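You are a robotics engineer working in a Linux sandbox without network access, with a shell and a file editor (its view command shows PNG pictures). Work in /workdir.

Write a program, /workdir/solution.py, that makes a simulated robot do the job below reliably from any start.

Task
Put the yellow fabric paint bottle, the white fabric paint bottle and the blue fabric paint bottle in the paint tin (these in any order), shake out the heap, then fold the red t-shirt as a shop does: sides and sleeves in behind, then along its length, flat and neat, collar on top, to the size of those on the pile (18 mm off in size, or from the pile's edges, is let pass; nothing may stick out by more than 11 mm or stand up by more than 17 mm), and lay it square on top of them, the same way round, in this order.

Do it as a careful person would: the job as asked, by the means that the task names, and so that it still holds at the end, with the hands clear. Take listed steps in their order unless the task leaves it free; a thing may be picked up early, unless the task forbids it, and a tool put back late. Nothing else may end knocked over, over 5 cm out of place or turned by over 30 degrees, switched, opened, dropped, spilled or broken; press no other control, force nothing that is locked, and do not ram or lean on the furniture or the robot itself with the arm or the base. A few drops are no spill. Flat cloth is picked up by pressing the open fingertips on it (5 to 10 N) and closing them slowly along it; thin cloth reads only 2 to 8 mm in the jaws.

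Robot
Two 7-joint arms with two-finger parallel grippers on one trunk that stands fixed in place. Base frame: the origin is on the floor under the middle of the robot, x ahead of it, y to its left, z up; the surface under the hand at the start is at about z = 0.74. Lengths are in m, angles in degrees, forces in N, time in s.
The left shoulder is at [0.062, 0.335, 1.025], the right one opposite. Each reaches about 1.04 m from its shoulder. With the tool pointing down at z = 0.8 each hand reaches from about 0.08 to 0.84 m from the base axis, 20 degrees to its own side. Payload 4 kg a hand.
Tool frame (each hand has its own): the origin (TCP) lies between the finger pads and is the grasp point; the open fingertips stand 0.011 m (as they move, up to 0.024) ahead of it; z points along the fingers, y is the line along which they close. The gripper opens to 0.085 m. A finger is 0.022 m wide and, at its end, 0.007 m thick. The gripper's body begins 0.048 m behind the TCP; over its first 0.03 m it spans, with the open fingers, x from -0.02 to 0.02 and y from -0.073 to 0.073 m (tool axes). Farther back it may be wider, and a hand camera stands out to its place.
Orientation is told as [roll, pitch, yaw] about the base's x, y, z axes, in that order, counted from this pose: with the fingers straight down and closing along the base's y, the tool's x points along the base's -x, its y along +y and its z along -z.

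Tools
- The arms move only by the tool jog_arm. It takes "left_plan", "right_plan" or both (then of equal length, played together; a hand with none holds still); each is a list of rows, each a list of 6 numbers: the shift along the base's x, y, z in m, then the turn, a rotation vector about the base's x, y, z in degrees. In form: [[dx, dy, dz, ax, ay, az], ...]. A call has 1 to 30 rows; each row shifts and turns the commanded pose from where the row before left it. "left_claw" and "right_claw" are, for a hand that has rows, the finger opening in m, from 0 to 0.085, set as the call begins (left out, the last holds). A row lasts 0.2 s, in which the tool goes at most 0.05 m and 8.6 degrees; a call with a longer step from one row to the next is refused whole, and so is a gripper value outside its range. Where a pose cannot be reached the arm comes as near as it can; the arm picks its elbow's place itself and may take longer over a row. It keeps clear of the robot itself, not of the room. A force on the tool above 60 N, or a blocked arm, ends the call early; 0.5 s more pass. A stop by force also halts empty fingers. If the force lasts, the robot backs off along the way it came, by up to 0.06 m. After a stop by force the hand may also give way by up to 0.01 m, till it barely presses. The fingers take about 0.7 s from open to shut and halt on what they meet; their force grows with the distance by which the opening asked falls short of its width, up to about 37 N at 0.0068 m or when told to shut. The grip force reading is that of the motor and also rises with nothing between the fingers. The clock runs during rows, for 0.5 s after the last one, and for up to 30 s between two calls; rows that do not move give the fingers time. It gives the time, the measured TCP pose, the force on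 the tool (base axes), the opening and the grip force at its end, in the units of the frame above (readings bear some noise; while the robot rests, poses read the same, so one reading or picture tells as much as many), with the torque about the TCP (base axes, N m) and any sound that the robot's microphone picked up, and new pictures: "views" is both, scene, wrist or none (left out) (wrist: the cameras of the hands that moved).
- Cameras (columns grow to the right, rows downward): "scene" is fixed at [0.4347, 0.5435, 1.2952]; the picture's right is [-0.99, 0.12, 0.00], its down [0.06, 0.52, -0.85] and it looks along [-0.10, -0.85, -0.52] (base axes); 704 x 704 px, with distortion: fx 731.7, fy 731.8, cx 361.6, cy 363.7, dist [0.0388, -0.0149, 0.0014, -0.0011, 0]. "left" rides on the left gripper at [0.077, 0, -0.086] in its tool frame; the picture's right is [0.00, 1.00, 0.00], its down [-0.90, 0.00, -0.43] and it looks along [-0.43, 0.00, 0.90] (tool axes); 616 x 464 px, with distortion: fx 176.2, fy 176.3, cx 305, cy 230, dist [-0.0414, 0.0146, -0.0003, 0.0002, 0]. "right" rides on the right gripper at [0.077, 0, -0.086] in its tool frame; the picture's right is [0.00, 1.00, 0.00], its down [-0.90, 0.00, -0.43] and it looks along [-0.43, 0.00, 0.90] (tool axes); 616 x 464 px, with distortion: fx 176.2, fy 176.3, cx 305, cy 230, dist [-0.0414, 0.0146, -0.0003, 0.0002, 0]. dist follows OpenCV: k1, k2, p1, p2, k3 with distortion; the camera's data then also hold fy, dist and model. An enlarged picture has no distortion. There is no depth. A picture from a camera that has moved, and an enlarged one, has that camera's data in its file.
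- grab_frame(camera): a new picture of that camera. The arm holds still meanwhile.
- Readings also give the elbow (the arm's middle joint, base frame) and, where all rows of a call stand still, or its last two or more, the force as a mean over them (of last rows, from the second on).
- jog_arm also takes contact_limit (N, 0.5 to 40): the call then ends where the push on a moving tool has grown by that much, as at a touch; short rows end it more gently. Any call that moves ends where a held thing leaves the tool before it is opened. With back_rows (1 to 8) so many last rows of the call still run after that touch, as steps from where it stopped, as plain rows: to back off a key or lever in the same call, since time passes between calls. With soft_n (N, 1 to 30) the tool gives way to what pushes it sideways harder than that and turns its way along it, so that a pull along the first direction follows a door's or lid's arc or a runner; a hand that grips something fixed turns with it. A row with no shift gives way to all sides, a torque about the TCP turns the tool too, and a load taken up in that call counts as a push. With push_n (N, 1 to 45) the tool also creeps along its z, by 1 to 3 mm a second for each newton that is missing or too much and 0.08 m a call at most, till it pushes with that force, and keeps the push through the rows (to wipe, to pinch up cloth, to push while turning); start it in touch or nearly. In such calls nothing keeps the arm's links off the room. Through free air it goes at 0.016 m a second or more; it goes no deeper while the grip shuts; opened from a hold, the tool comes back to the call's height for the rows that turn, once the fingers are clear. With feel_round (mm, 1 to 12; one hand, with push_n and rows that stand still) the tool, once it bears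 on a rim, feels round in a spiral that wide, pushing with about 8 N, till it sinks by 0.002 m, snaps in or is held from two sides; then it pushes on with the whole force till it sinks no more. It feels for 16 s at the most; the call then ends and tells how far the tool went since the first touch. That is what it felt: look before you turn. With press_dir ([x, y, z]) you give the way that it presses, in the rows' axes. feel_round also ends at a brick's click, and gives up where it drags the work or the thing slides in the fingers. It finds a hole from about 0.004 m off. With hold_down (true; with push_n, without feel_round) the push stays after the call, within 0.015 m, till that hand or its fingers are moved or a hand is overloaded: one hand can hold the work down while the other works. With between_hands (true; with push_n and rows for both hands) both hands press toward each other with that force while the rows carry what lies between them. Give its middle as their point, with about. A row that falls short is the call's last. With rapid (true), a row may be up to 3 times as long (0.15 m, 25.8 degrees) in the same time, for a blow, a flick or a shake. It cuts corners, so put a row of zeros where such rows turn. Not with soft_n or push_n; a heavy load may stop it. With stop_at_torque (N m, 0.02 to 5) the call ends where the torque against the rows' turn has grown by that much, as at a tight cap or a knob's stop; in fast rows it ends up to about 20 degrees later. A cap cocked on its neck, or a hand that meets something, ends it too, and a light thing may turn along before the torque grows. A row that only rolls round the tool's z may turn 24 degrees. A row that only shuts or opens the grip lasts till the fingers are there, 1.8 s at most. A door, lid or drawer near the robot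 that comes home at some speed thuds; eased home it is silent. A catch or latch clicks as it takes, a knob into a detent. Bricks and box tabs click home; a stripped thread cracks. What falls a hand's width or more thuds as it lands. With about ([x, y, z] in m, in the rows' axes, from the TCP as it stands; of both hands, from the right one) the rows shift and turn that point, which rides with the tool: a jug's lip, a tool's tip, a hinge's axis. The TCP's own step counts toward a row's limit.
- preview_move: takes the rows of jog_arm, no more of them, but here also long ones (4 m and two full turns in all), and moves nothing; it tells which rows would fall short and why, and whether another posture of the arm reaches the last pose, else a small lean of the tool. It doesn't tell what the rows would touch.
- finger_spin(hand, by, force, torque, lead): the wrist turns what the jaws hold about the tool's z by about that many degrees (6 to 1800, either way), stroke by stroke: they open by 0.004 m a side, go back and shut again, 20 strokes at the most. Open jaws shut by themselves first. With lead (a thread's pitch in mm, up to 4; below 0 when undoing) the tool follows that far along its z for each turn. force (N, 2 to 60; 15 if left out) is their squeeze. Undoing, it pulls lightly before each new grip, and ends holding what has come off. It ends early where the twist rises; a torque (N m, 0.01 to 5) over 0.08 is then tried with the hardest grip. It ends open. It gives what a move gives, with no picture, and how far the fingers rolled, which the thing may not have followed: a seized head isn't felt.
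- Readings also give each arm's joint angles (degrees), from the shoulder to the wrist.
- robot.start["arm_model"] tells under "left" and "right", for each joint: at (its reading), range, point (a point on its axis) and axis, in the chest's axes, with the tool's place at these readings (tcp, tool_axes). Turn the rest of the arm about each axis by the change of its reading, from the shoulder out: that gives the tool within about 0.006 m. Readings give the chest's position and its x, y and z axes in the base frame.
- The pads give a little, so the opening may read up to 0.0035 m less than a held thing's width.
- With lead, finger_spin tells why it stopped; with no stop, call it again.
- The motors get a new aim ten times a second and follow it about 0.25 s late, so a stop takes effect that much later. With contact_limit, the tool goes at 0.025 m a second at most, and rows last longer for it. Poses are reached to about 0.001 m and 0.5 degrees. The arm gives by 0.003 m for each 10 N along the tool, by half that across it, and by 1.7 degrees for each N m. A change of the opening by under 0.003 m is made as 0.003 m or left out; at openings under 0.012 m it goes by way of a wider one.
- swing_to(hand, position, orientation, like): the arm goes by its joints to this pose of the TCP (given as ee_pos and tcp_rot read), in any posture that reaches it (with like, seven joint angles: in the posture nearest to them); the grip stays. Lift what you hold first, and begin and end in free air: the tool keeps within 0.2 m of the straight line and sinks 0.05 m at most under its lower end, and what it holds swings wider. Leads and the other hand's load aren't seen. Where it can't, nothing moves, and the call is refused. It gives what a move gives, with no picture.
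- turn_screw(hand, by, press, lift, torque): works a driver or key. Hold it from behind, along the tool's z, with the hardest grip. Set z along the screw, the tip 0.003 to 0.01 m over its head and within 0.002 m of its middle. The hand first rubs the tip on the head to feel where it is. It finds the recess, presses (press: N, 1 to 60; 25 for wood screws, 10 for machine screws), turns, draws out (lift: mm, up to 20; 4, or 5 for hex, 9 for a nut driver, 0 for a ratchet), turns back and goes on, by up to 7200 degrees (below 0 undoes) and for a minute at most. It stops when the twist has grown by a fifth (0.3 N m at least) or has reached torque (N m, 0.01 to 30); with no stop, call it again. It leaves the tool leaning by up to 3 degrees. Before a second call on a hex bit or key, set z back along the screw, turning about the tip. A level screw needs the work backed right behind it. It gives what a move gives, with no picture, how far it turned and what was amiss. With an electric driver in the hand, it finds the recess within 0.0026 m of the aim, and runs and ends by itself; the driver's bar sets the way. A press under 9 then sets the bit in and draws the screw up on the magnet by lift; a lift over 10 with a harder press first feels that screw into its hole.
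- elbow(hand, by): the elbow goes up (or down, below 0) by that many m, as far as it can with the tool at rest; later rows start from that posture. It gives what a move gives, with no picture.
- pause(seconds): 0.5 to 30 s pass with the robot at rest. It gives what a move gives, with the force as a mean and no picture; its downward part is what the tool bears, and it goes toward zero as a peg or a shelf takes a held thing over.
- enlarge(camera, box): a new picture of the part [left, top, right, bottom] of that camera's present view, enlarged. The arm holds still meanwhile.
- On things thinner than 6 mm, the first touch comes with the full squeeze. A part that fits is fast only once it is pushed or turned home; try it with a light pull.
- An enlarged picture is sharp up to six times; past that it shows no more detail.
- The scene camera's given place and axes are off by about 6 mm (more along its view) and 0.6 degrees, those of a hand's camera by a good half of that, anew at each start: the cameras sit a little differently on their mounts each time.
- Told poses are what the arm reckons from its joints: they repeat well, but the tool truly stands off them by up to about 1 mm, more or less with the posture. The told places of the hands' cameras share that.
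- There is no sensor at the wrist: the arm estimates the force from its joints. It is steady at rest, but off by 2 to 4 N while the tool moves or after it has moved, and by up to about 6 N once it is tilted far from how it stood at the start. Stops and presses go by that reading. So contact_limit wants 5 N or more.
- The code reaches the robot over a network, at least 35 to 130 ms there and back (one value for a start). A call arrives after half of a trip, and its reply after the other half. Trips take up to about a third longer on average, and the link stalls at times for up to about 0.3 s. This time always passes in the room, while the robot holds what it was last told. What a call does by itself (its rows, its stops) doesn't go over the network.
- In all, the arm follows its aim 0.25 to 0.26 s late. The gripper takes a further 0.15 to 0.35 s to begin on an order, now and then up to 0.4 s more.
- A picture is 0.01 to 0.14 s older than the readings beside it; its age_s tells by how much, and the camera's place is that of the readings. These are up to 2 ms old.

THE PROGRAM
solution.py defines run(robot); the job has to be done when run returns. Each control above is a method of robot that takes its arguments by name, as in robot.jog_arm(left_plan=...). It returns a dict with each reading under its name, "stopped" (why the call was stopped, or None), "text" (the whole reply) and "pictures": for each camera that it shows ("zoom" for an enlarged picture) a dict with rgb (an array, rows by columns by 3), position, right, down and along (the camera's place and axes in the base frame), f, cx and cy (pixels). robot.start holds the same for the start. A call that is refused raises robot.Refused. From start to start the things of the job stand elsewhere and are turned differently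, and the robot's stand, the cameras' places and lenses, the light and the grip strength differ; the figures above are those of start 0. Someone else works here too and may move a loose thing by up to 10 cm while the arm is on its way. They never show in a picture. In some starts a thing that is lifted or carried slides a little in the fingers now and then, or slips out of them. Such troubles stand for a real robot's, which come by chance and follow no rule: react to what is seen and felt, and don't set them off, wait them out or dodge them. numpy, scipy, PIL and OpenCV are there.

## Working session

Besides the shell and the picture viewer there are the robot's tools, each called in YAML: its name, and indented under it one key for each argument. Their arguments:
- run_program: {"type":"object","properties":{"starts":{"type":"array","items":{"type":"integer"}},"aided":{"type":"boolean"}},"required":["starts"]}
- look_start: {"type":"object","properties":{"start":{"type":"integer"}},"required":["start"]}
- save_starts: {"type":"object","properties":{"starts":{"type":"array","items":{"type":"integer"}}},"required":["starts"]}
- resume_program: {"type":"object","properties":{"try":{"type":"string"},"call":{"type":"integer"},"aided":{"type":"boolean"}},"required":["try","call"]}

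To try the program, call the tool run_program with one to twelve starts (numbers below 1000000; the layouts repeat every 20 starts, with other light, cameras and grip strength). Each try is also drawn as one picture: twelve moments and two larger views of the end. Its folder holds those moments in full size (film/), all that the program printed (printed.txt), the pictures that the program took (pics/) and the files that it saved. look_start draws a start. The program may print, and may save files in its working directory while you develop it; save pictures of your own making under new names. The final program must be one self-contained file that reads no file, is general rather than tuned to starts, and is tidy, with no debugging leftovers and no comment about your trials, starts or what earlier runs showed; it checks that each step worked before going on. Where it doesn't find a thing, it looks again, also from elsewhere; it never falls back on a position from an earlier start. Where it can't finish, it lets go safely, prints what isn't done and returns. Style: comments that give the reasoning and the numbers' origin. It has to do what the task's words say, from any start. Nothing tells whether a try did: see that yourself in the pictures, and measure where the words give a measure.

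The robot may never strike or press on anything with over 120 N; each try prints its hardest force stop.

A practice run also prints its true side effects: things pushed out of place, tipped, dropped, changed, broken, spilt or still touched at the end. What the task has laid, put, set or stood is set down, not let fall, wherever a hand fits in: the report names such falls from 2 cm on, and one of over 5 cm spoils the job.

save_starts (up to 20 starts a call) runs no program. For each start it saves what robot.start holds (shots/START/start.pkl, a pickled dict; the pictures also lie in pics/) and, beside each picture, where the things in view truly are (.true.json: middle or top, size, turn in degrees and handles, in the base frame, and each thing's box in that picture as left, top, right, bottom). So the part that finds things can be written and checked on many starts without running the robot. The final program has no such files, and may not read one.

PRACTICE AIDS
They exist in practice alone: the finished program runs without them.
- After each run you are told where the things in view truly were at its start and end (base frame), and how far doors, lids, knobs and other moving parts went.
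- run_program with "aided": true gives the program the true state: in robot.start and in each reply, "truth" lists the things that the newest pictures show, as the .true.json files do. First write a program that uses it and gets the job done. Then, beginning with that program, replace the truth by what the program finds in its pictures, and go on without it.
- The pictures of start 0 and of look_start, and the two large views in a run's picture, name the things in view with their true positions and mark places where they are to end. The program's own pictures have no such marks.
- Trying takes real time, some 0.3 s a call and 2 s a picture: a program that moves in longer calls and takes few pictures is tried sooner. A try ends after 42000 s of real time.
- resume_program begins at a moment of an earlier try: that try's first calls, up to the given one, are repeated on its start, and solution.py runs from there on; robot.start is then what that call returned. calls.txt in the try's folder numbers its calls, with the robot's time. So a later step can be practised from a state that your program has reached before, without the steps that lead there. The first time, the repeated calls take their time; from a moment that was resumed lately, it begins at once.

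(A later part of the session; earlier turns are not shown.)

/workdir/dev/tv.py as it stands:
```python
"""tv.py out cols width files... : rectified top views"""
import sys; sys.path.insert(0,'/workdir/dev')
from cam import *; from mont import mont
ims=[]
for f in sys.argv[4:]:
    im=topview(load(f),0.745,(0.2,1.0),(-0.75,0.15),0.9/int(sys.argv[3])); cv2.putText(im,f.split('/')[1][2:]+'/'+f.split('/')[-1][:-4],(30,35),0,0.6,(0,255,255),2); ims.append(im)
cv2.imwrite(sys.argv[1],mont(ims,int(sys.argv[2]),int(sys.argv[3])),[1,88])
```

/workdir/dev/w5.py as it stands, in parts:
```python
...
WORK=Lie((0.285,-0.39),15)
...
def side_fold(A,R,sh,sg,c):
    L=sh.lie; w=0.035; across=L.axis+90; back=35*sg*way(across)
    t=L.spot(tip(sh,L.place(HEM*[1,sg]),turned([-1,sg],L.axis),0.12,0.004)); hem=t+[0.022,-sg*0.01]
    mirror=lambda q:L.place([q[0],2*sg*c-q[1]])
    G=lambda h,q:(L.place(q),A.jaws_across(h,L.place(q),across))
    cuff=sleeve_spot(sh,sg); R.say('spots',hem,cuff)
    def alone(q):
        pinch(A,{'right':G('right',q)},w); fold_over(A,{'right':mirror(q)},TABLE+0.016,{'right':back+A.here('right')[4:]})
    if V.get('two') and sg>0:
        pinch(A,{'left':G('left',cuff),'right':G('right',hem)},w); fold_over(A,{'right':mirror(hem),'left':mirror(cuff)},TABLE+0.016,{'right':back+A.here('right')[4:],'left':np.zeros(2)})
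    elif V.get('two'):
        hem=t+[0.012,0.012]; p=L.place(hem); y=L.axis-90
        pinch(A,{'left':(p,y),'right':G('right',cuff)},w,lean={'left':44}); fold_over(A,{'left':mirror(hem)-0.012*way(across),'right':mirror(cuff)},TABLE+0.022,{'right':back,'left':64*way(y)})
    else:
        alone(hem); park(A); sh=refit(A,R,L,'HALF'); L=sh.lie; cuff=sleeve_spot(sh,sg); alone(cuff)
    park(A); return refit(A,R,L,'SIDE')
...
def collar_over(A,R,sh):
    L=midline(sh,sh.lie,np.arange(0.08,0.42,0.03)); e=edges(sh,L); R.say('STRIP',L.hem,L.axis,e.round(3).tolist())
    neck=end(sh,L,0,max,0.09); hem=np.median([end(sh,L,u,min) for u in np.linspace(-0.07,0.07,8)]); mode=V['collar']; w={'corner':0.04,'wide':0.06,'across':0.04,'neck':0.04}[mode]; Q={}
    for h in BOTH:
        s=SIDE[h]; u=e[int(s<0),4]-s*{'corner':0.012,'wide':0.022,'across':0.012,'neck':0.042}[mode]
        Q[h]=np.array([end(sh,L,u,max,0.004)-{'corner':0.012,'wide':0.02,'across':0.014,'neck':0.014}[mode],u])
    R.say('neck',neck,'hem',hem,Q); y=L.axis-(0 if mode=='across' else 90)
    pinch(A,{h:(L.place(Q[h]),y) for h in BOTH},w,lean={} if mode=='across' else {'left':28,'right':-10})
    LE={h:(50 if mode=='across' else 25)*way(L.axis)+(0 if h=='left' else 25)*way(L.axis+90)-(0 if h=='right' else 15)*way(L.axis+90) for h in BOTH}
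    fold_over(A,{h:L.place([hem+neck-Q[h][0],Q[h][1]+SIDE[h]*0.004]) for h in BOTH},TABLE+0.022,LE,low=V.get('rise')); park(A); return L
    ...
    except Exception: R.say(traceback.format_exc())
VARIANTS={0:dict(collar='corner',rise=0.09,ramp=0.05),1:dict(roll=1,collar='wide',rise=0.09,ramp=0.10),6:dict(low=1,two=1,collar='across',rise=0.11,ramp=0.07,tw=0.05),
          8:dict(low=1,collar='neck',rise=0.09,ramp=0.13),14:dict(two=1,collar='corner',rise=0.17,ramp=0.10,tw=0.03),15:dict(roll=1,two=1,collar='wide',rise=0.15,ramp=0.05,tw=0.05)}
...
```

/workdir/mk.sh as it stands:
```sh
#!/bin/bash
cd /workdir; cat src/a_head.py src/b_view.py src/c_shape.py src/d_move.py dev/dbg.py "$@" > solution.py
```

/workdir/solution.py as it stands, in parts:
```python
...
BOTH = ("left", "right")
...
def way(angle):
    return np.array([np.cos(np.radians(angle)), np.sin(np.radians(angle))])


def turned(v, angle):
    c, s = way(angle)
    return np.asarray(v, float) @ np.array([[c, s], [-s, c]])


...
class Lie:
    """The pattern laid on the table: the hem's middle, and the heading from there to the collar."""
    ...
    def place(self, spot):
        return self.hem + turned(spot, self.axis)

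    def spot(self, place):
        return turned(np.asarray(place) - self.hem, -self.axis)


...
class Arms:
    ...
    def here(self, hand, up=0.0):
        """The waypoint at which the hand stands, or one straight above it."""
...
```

```bash
cd /workdir && python3 - <<'E'
s=open('dev/w5.py').read()
s=s.replace("LE={h:(50 if mode=='across' else 25)*way(L.axis)+(0 if h=='left' else 25)*way(L.axis+90)-(0 if h=='right' else 15)*way(L.axis+90) for h in BOTH}","LE={'left':turned([4,-26],L.axis),'right':turned([15,14],L.axis)}")
s=s.replace("y=L.axis-(0 if mode=='across' else 90)","y=L.axis-90").replace("lean={} if mode=='across' else {","lean={")
s=s.replace("'across':0.04,","'mid':0.05,").replace("'across':0.012,","'mid':0.016,").replace("'across':0.014,","'mid':0.012,").replace("collar='across'","collar='mid'")
s=s.replace("{'right':back+A.here('right')[4:]})","{'right':back*(1 if q[0]>0.2 else 0.75)+A.here('right')[4:]})")
open('dev/w5.py','w').write(s)
E
./mk.sh dev/w5.py; for s in 0 1 6; do python3 /tmp/t5.py $s > /tmp/o.txt 2>&1; grep -E '!!|Error|Trace' /tmp/o.txt | cut -c1-170; grep -c . /tmp/o.txt; grep -o 'HOME.*' /tmp/o.txt | cut -c1-40; done
python3 - <<'E'
import sys; sys.path.insert(0,'/workdir')
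from solution import *
W=WORK; dock=W.place([0.245+0.19,0]); out=dock+0.06*way(15); da=-165
S=np.array([(0.39,-0.87,0),(0.42,-0.80,0),(0.46,-0.79,-120),(0.59,-0.73,-120),(0.707,-0.525,-120),(0.79,-0.38,-120),(*out,da),(*dock,da)])
def rect(L,a,b,c,d): return np.array([L.place(p) for p in [(v,u) for v in np.linspace(a,b,30) for u in(c,d)]+[(v,u) for v in(a,b) for u in np.linspace(c,d,30)]])
obs={'packet':rect(W,0,0.245,-0.115,0.115),'ging':rect(Lie((0,0),0),0.87,1.03,-0.88,-0.62),'board':rect(Lie((0,0),0),0.45,0.63,-0.11,0.11)}
for a,b in zip(S,S[1:]):
    r={k:9 for k in obs}; lo=9
    for p in np.linspace(a,b,40):
        T=Lie(p[:2],p[2])
        for k,o in obs.items():
            q=abs(T.spot(o))-[0.155,0.135]; r[k]=min(r[k],(np.linalg.norm(np.maximum(q,0),axis=1)+np.minimum(q.max(1),0)).min())
        lo=min(lo,rect(T,-.155,.155,-.135,.135)[:,0].min())
    print(b,{k:round(v,3) for k,v in r.items()},round(lo,3))
E
python3 dev/tv.py v/a.jpg 5 340 shots/{0,2,4,7,9,11,13,16,18,19}/pics/000_right.png 2>&1 | tail -1; cat dev/cam.py
```

```text
148
HOME [ 0.43 -0.7 ] 0.0 [-0.172  0.208] [
163
HOME [ 0.43 -0.7 ] 0.0 [-0.172  0.208] [
!!#58 t=122.0 rows=18 err=0.000 v=47 clr=0.004 Lfore-Rupper l[70, 74, -4, 44, 0, 18, 6] r[-19, 63, 1, 54, -1, 63, 35]
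130
HOME [ 0.43 -0.7 ] 0.0 [-0.172  0.208] [
[ 0.42 -0.8   0.  ] {'packet': np.float64(0.164), 'ging': np.float64(0.295), 'board': np.float64(0.555)} 0.235
[   0.46   -0.79 -120.  ] {'packet': np.float64(0.111), 'ging': np.float64(0.216), 'board': np.float64(0.479)} 0.227
[   0.59   -0.73 -120.  ] {'packet': np.float64(0.087), 'ging': np.float64(0.086), 'board': np.float64(0.418)} 0.266
[   0.707   -0.525 -120.   ] {'packet': np.float64(0.043), 'ging': np.float64(0.053), 'board': np.float64(0.217)} 0.396
[   0.79   -0.38 -120.  ] {'packet': np.float64(0.043), 'ging': np.float64(0.054), 'board': np.float64(0.139)} 0.513
[   0.76313328   -0.26188457 -165.        ] {'packet': np.float64(0.04), 'ging': np.float64(0.056), 'board': np.float64(0.046)} 0.57
[   0.70517773   -0.27741372 -165.        ] {'packet': np.float64(0.035), 'ging': np.float64(0.239), 'board': np.float64(0.046)} 0.521
import numpy as np,cv2,pickle,json
def project(p,P):
    P=np.asarray(P,float)-np.asarray(p['position'])
    z=P@np.asarray(p['along']); zz=np.where(z>1e-3,z,1e-3)
    x=P@np.asarray(p['right'])/zz; y=P@np.asarray(p['down'])/zz
    d=p.get('dist')
    bad=z<=1e-3
    if d is not None and len(d):
        k1,k2,p1,p2,k3=d; r2=x*x+y*y; bad=bad|(r2>6)
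        f=1+k1*r2+k2*r2*r2+k3*r2**3
        x,y=x*f+2*p1*x*y+p2*(r2+2*x*x),y*f+p1*(r2+2*y*y)+2*p2*x*y
    uv=np.stack([p['cx']+p['f']*x,p['cy']+p.get('fy',p['f'])*y],-1)
    uv[bad]=-1e4
    return uv
def topview(p,z=0.74,xr=(0.15,1.05),yr=(-1.1,0.35),res=0.0012,grid=True):
    xs=np.arange(xr[1],xr[0],-res); ys=np.arange(yr[1],yr[0],-res)
    X,Y=np.meshgrid(xs,ys,indexing='ij')
    uv=project(p,np.stack([X,Y,np.full_like(X,z)],-1)).astype(np.float32)
    im=cv2.remap(np.ascontiguousarray(p['rgb'][:,:,::-1]),uv[...,0],uv[...,1],cv2.INTER_CUBIC)
    if grid:
        for x in np.arange(np.ceil(xr[0]*10),xr[1]*10):
            for y in np.arange(np.ceil(yr[0]*10),yr[1]*10):
                c=(int((yr[1]-y/10)/res),int((xr[1]-x/10)/res)); cv2.drawMarker(im,c,(255,255,0),0,6,1)
            cv2.putText(im,'%.1f'%(x/10),(2,int((xr[1]-x/10)/res)),0,0.4,(255,255,0),1)
        for y in np.arange(np.ceil(yr[0]*10),yr[1]*10):
            cv2.putText(im,'%.1f'%(y/10),(int((yr[1]-y/10)/res)-12,12),0,0.4,(255,255,0),1)
    return im
def load(path):
    p=json.load(open(path[:-4]+'.json')); p['rgb']=cv2.imread(path)[:,:,::-1].copy(); return p
```

```bash
cd /workdir; ls; ls runs | tail -20; wc -l src/*.py dev/w5.py solution.py
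```

```text
dev
mk.sh
pics
runs
shots
solution.py
src
start0
v
006_start0
006_start1
006_start2
006_start3
006_start4
006_start5
007_start0
007_start1
007_start2
007_start3
007_start4
007_start5
008_start0
008_start1
008_start2
008_start5
008_start6
008_start7
009_start6
010_start7
   31 src/a_head.py
   72 src/b_view.py
   83 src/c_shape.py
  154 src/d_move.py
  227 dev/w5.py
  592 solution.py
 1159 total
```

```bash
cd /workdir; cat src/a_head.py src/b_view.py src/c_shape.py
```

```text
import cv2
import numpy as np
from scipy.ndimage import map_coordinates
from scipy.optimize import least_squares
from scipy.spatial.transform import Rotation, Slerp

TABLE = 0.74
BOTH = ("left", "right")


def unit(v):
    return np.asarray(v, float) / max(np.linalg.norm(v), 1e-9)


def heading(v):
    return float(np.degrees(np.arctan2(v[1], v[0])))


def way(angle):
    return np.array([np.cos(np.radians(angle)), np.sin(np.radians(angle))])


def turned(v, angle):
    c, s = way(angle)
    return np.asarray(v, float) @ np.array([[c, s], [-s, c]])


def wrapped(angle, period=360.0):
    return (angle + period / 2) % period - period / 2


# ---------------------------------------------------------------- pictures

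CELL = 0.002
ORIGIN = np.array([0.16, -1.02])
GRID = ORIGIN + CELL * np.stack(np.meshgrid(np.arange(440), np.arange(640), indexing="ij"), -1)


def project(picture, points):
    """Pixels of base-frame points; far outside the picture for points behind the lens."""
    rel = np.asarray(points, float) - picture["position"]
    depth = rel @ picture["along"]
    x, y = (rel @ picture[k] / np.maximum(depth, 1e-3) for k in ("right", "down"))
    r2 = x * x + y * y
    if picture.get("dist") is not None and len(picture["dist"]):
        k1, k2, p1, p2, k3 = picture["dist"]
        gain = 1 + k1 * r2 + k2 * r2 ** 2 + k3 * r2 ** 3
        x, y = (x * gain + 2 * p1 * x * y + p2 * (r2 + 2 * x * x),
                y * gain + p1 * (r2 + 2 * y * y) + 2 * p2 * x * y)
    pixels = np.stack([picture["cx"] + picture["f"] * x,
                       picture["cy"] + (picture.get("fy") or picture["f"]) * y], -1)
    pixels[(depth < 1e-3) | (r2 > 6)] = -1e4
    return pixels


def top_view(picture, height):
    """The picture redrawn on GRID as if all in it lay at that height; black where unseen."""
    pixels = project(picture, np.dstack([GRID, np.full(GRID.shape[:2], height)]))
    return cv2.remap(np.ascontiguousarray(picture["rgb"]), pixels.astype(np.float32), None,
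                     cv2.INTER_LINEAR)


def channels(rgb):
    return np.moveaxis(cv2.GaussianBlur(rgb.astype(np.float32), (3, 3), 0), -1, 0)


def is_red(rgb):
    """Red cloth has green about as low as blue; in wood, green lies midway to red."""
    r, g, b = channels(rgb)
    return (r > 1.45 * g + 4) & (g - b < 0.22 * (r - b)) & (r > 1.3 * b)


def opened(mask, cells):
    return cv2.morphologyEx(mask.astype(np.uint8), cv2.MORPH_OPEN, np.ones((cells, cells))) > 0


def closed(mask, cells):
    return cv2.morphologyEx(mask.astype(np.uint8), cv2.MORPH_CLOSE, np.ones((cells, cells))) > 0


def largest_patch(mask):
    """The largest connected patch of a mask with its holes filled, and its outline in metres."""
    outlines = cv2.findContours(mask.astype(np.uint8), cv2.RETR_EXTERNAL, cv2.CHAIN_APPROX_NONE)[0]
    patch = np.zeros(mask.shape, np.uint8)
    if not outlines:
        return patch > 0, np.zeros((0, 2))
    outline = max(outlines, key=cv2.contourArea)
    cv2.drawContours(patch, [outline], -1, 1, -1)
    return patch > 0, ORIGIN + CELL * outline[:, 0, ::-1]


def sample(field, points, origin=ORIGIN):
    cells = (np.asarray(points) - origin) / CELL
    return map_coordinates(field, np.moveaxis(cells, -1, 0).reshape(2, -1), order=1,
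                           mode="nearest").reshape(cells.shape[:-1])


def signed_distance(mask):
    """Metres to the mask's edge, negative inside."""
    inside, outside = (cv2.distanceTransform(m.astype(np.uint8), cv2.DIST_L2, 5) for m in (mask, ~mask))
    return CELL * np.where(mask, 0.5 - inside, outside - 0.5)


# ---------------------------------------------------------------- the shirt's shape

# The shirt's pattern as it lies flat: (up from the hem, sideways from the middle).
HALF_PATTERN = [(0, 0), (0, 0.172), (0.272, 0.175), (0.26, 0.215), (0.35, 0.275), (0.425, 0.155),
                (0.465, 0.066), (0.472, 0.056), (0.459, 0.03), (0.455, 0)]
PATTERN = np.array(HALF_PATTERN + [(v, -u) for v, u in HALF_PATTERN[-2:0:-1]])
HEM, CUFF, SHOULDER, NECK = PATTERN[1], PATTERN[4], PATTERN[5], PATTERN[9]


def pattern_edge():
    """Points every 6 mm round the pattern, and the outward normals there."""
    points, normals = [], []
    for a, b in zip(PATTERN, np.roll(PATTERN, -1, 0)):
        count = max(1, round(np.linalg.norm(b - a) / 0.006))
        points += [a + (b - a) * (k + 0.5) / count for k in range(count)]
        normals += [turned(unit(b - a), 90)] * count
    return np.array(points), np.array(normals)


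EDGE, OUTWARDS = pattern_edge()
# Any crease looks like the straight hem or side, so those count half as much as the top edge.
EDGE_WEIGHT = np.where(EDGE[:, 0] > 0.25, 1.0, 0.5)


class Lie:
    """The pattern laid on the table: the hem's middle, and the heading from there to the collar."""

    def __init__(self, hem, axis):
        self.hem, self.axis = np.array(hem, float), wrapped(axis)

    def place(self, spot):
        return self.hem + turned(spot, self.axis)

    def spot(self, place):
        return turned(np.asarray(place) - self.hem, -self.axis)


class Shirt:
    """What a top view shows of the red shirt, and the lie of the pattern that its outline fits best."""

    def __init__(self, view):
        self.view = view
        self.mask, self.outline = largest_patch(closed(opened(is_red(view), 2), 3))
        self.points, self.field = GRID[self.mask], signed_distance(self.mask)
        self.lie, self.fits = None, np.zeros(len(EDGE), bool)

    def fitting(self, lie, slack=0.008):
        """For each edge point of the pattern: is there cloth just inside it and none just outside?"""
        return ((sample(self.field, lie.place(EDGE - slack * OUTWARDS)) < 0)
                & (sample(self.field, lie.place(EDGE + slack * OUTWARDS)) > 0))

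    def refined(self, lie):
        for slack in (0.014, 0.008):
            edge = EDGE[self.fitting(lie, slack)]
            if len(edge) > 10:
                x = least_squares(lambda x: sample(self.field, Lie(x[:2], x[2]).place(edge)), [*lie.hem, lie.axis],
                                  x_scale=[0.01, 0.01, 2], diff_step=1e-4, loss="cauchy", f_scale=0.004, max_nfev=20).x
                lie = Lie(x[:2], x[2])
        return lie

    def guesses(self):
        """The best place of the pattern for each heading, by correlation on a 6 mm grid."""
        coarse = np.pad(cv2.GaussianBlur(self.mask.astype(np.float32), (0, 0), 2)[::3, ::3], 20)
        inner = np.array([(v, u) for v in np.arange(0.04, 0.43, 0.03) for u in np.arange(-0.135, 0.14, 0.03)])
        spots = np.r_[EDGE - 0.008 * OUTWARDS, EDGE + 0.008 * OUTWARDS, inner] - [0.24, 0]
        weights = np.r_[EDGE_WEIGHT, -EDGE_WEIGHT, np.full(len(inner), 0.15)]
        found = []
        for axis in range(-180, 180, 3):
            kernel = np.zeros((111, 111), np.float32)
            np.add.at(kernel, tuple(np.round(turned(spots, axis) / (3 * CELL) + 55).astype(int).T), weights)
            _, score, _, (column, row) = cv2.minMaxLoc(cv2.filter2D(coarse, -1, kernel, borderType=cv2.BORDER_CONSTANT))
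            found.append((score, Lie(ORIGIN + 3 * CELL * (np.array([row, column]) - 20) - 0.24 * way(axis), axis)))
        return [lie for _, lie in sorted(found, key=lambda pair: -pair[0])[:12]]

    def match(self, guesses=None):
        lies = [self.refined(lie) for lie in guesses or self.guesses()]
        self.lie = max(lies, key=lambda lie: EDGE_WEIGHT @ self.fitting(lie, 0.006))
        self.fits = self.fitting(self.lie)
        return self

    def shows(self, spot, radius=0.06):
        """The share of the pattern's edge round a spot that lies where it should."""
        return self.fits[np.linalg.norm(EDGE - spot, axis=1) < radius].mean()
```

```bash
cd /workdir; cat src/d_move.py dev/dbg.py
```

```text
# ---------------------------------------------------------------- moving the arms

FINGERTIP = 0.024                  # the shut fingertips stand this far ahead of the TCP
UPPER_ARM, FOREARM, HAND = 0.42, 0.314, 0.309 + FINGERTIP      # lengths from the arm model
READING_ZERO = np.diag([-1.0, 1.0, -1.0])     # the tool's axes at a reading of [0, 0, 0]
DOWN = np.diag([1.0, -1.0, -1.0])             # fingers down, camera towards +x
STILL = [0.0] * 6


def stop(xy, z, yaw, lean=(0.0, 0.0)):
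    """A waypoint: the fingertips' place, the camera's heading, and the fingers' lean in degrees."""
    return np.array([xy[0], xy[1], z, yaw, lean[0], lean[1]], float)


def leaned(lean):
    return Rotation.from_rotvec([lean[1], -lean[0], 0], degrees=True).as_matrix()


def spun(yaw):
    return Rotation.from_euler("z", yaw, degrees=True).as_matrix() @ DOWN


class Arms:
    """Both arms, moved along waypoints."""

    def __init__(self, robot):
        self.robot, self.state = robot, robot.start
        chest = np.array(robot.start["chest position"])
        self.shoulder = {hand: chest + robot.start["arm_model"][hand]["point"][1] for hand in BOTH}
        self.yaw = {hand: 0.0 for hand in BOTH}

    def bearing(self, hand, xy):
        return heading(np.asarray(xy[:2]) - self.shoulder[hand][:2])

    def reach(self, hand, xy):
        return np.linalg.norm(np.asarray(xy[:2]) - self.shoulder[hand][:2])

    def width(self, hand):
        return self.state[hand + "_width"]

    def measured(self, hand):
        axes = Rotation.from_euler("xyz", self.state[hand + "_tcp_rot"], degrees=True).as_matrix()
        return np.array(self.state[hand + "_ee_pos"]), axes @ READING_ZERO

    def here(self, hand, up=0.0):
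        """The waypoint at which the hand stands, or one straight above it."""
        tcp, axes = self.measured(hand)
        fingers = axes[:, 2]
        lean = unit(fingers[:2]) * np.degrees(np.arccos(np.clip(-fingers[2], -1, 1)))
        yaw = heading((leaned(lean).T @ axes)[:, 0])
        tip = tcp + FINGERTIP * fingers
        return stop(tip, tip[2] + up, self.yaw[hand] + wrapped(yaw - self.yaw[hand]), lean)

    def pose(self, hand, point):
        """TCP and axes for a waypoint, the fingers leaning out or in only as far as reach demands.

        That keeps the elbow bent by 35 to 140 degrees (wrist 0.27 to 0.70 m from the shoulder)
        and the wrist 14 degrees short of its limit.
        """
        extra = np.array(sorted(np.arange(-40, 90, 0.5), key=abs))
        leans = point[4:] + extra[:, None] * way(self.bearing(hand, point))
        size = np.maximum(np.linalg.norm(leans, axis=1), 1e-6)
        fingers = np.c_[leans * (np.sin(np.radians(size)) / size)[:, None], -np.cos(np.radians(size))]
        wrist = point[:3] - HAND * fingers - self.shoulder[hand]
        span, flat = np.linalg.norm(wrist, axis=1), np.linalg.norm(wrist[:, :2], axis=1)
        slope = np.arctan2(wrist[:, 2], flat) - np.arccos(
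            np.clip((span ** 2 + FOREARM ** 2 - UPPER_ARM ** 2) / (2 * span * FOREARM), -1, 1))
        forearm = np.c_[wrist[:, :2] * (np.cos(slope) / flat)[:, None], np.sin(slope)]
        fits = (span > 0.27) & (span < 0.70) & ((forearm * fingers).sum(1) > np.cos(np.radians(103)))
        k = fits.argmax() if fits.any() else span.argmin()
        return point[:3] - FINGERTIP * fingers[k], leaned(leans[k]) @ spun(point[3])

    def jaws_across(self, hand, xy, across, later=()):
        """The camera heading that makes the jaws close along `across` with the least wrist roll.

        `later` lists (place, further turn) that the hand is to reach with the same grip.
        """
        def roll(yaw):
            return max(abs(yaw + turn - self.bearing(hand, place)) for place, turn in ((xy, 0), *later))
        return min((wrapped(across + 90, 180) + k for k in (-180, 0, 180)), key=roll)

    def level_lean(self, hand, xy, yaw, least=0):
        """A lean about the jaws' own line, so that both fingertips meet the table together."""
        outwards = way(yaw) * np.sign(way(yaw) @ way(self.bearing(hand, xy)))
        for size in sorted(range(-30, 56, 2), key=lambda size: abs(size - least)):
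            point = stop(xy, TABLE + 0.01, yaw, size * outwards)
            if abs(self.pose(hand, point)[1][2, 1]) < 0.02:
                break
        return point[4:]

    def rows(self, paths, step):
        """Rows for the hands, in step with each other, each within a row's limits."""
        tracks = {}
        for hand, path in paths.items():
            tracks[hand] = [self.here(hand)] + list(path)
        poses = {hand: [self.measured(hand)] for hand in paths}
        for leg in range(len(next(iter(paths.values())))):
            change = [track[leg + 1] - track[leg] for track in tracks.values()]
            count = max(int(max(np.linalg.norm(c[:3]) / 0.006, np.linalg.norm(c[3:]))) for c in change) + 1
            for (hand, track), c in zip(tracks.items(), change):
                poses[hand] += [self.pose(hand, track[leg] + c * (k + 1) / count) for k in range(count)]
        turn = 8.4 * max(1, step / 0.05)
        pace = 1e-6
        for track in poses.values():
            places, axes = np.array([p for p, _ in track]), Rotation.from_matrix([r for _, r in track])
            pace = np.maximum(pace, np.maximum(np.linalg.norm(np.diff(places, axis=0), axis=1) / step,
                                               np.degrees((axes[1:] * axes[:-1].inv()).magnitude()) / turn))
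        clock = np.r_[0, np.cumsum(pace)]
        ticks = np.linspace(0, clock[-1], int(clock[-1]) + 2)
        plans = {}
        for hand, track in poses.items():
            places = np.array([np.interp(ticks, clock, c) for c in np.array([p for p, _ in track]).T]).T
            axes = Slerp(clock, Rotation.from_matrix([r for _, r in track]))(ticks)
            plans[hand] = np.c_[np.diff(places, axis=0),
                                (axes[1:] * axes[:-1].inv()).as_rotvec(degrees=True)].tolist()
        return plans

    def jog(self, plans, claws=None, **options):
        options.update({hand + "_plan": plan for hand, plan in plans.items()})
        options.update({hand + "_claw": width for hand, width in (claws or {}).items()})
        self.state = self.robot.jog_arm(**options)
        return not self.state["stopped"]

    def move(self, paths, step=0.049, claws=None, rest=0, **options):
        """Follow a list of waypoints with each hand, `step` metres a row. False if stopped."""
        plans = {hand: plan + [STILL] * rest for hand, plan in self.rows(paths, step).items()}
        if step > 0.05:
            options["rapid"] = True
        for hand, path in paths.items():
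            self.yaw[hand] = (self.here(hand)[3] + path[-1][3]) / 2     # within half a turn of any stop
        return all(self.jog({hand: plan[first:first + 30] for hand, plan in plans.items()}, claws, **options)
                   for first in range(0, len(next(iter(plans.values()))), 30))

    def grip(self, claws, **options):
        return self.jog({hand: [STILL] for hand in claws}, claws, **options)

    def swing(self, hand, point, like):
        tcp, axes = self.pose(hand, point)
        reading = Rotation.from_matrix(axes @ READING_ZERO).as_euler("xyz", degrees=True)
        self.state = self.robot.swing_to(hand=hand, position=tcp.tolist(), orientation=reading.tolist(), like=like)
        self.yaw[hand] = point[3]

    def look(self, hand, low, high, height):
        """An enlarged picture of a rectangle of the table from where that hand's camera is now."""
        tcp, axes = self.measured(hand)
        camera = dict(self.robot.start["pictures"][hand], position=tcp + axes @ [0.077, 0, -0.086],
                      right=axes[:, 1], down=axes @ [-0.903, 0, -0.43], along=axes @ [-0.43, 0, 0.903])
        rows, columns = camera["rgb"].shape[:2]
        pixels = project(camera, [[x, y, height] for x in (low[0], high[0]) for y in (low[1], high[1])])
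        first = np.clip(pixels.min(0), 0, [columns - 40, rows - 40])
        last = np.clip(pixels.max(0), first + 39, [columns - 1, rows - 1])
        return self.robot.enlarge(camera=hand, box=[int(n) for n in (*first, *last)])["pictures"]["zoom"]


import os,time,traceback
class Spy:
    """Logs every call with the true shirt."""
    def __init__(s,robot):
        s.r=robot; s.start=robot.start; s.Refused=robot.Refused; s.t0=time.time(); s.f=open('log.txt','a'); s.n=0; s.T={}; s.sh=None; s.bottles=[]; s.note(robot.start)
    def say(s,*a): print(*a,file=s.f,flush=True)
    def note(s,o):
        tr=o.get('truth') or []
        b=[t for t in tr if t['name']=='fabric paint bottle']
        if len(b)==3: s.bottles=b
        for t in tr:
            if 'centre' in t: s.T[t['name']]=t
            if t['name']=='red t-shirt':
                k=(t['own_corners'],t['neck'],t['lies_open'],t['top_z'])
                if k!=s.sh: s.sh=k; s.say('      shirt',*k,{a:b for a,b in t.items() if a not in('own_corners','neck','lies_open','top_z','name','box','corners','centre')} or '')
    def __getattr__(s,name):
        def call(**kw):
            o=getattr(s.r,name)(**kw); s.n+=1
            if name in('enlarge','grab_frame'): s.say('%d %s %s'%(s.n,name,kw['camera']))
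            else:
                hs=[h for h in BOTH if h+'_plan' in kw or kw.get('hand')==h] or BOTH
                s.say('%d %s t=%.1f real=%.0f'%(s.n,name[:5],o['clock'],time.time()-s.t0),{k:v for k,v in kw.items() if k in('push_n','contact_limit','left_claw','right_claw')} or '',(o['stopped'] or '')[:110],
                  *[f"| {h[0]} {np.round(o[h+'_ee_pos'],3).tolist()} F{o[h+'_force']} w{o[h+'_width']}" for h in hs],*[l for l in o['text'].split('\n') if (':' not in l and l) or 'reach' in l or 'sound' in l])
            s.note(o); return o
        return call
```

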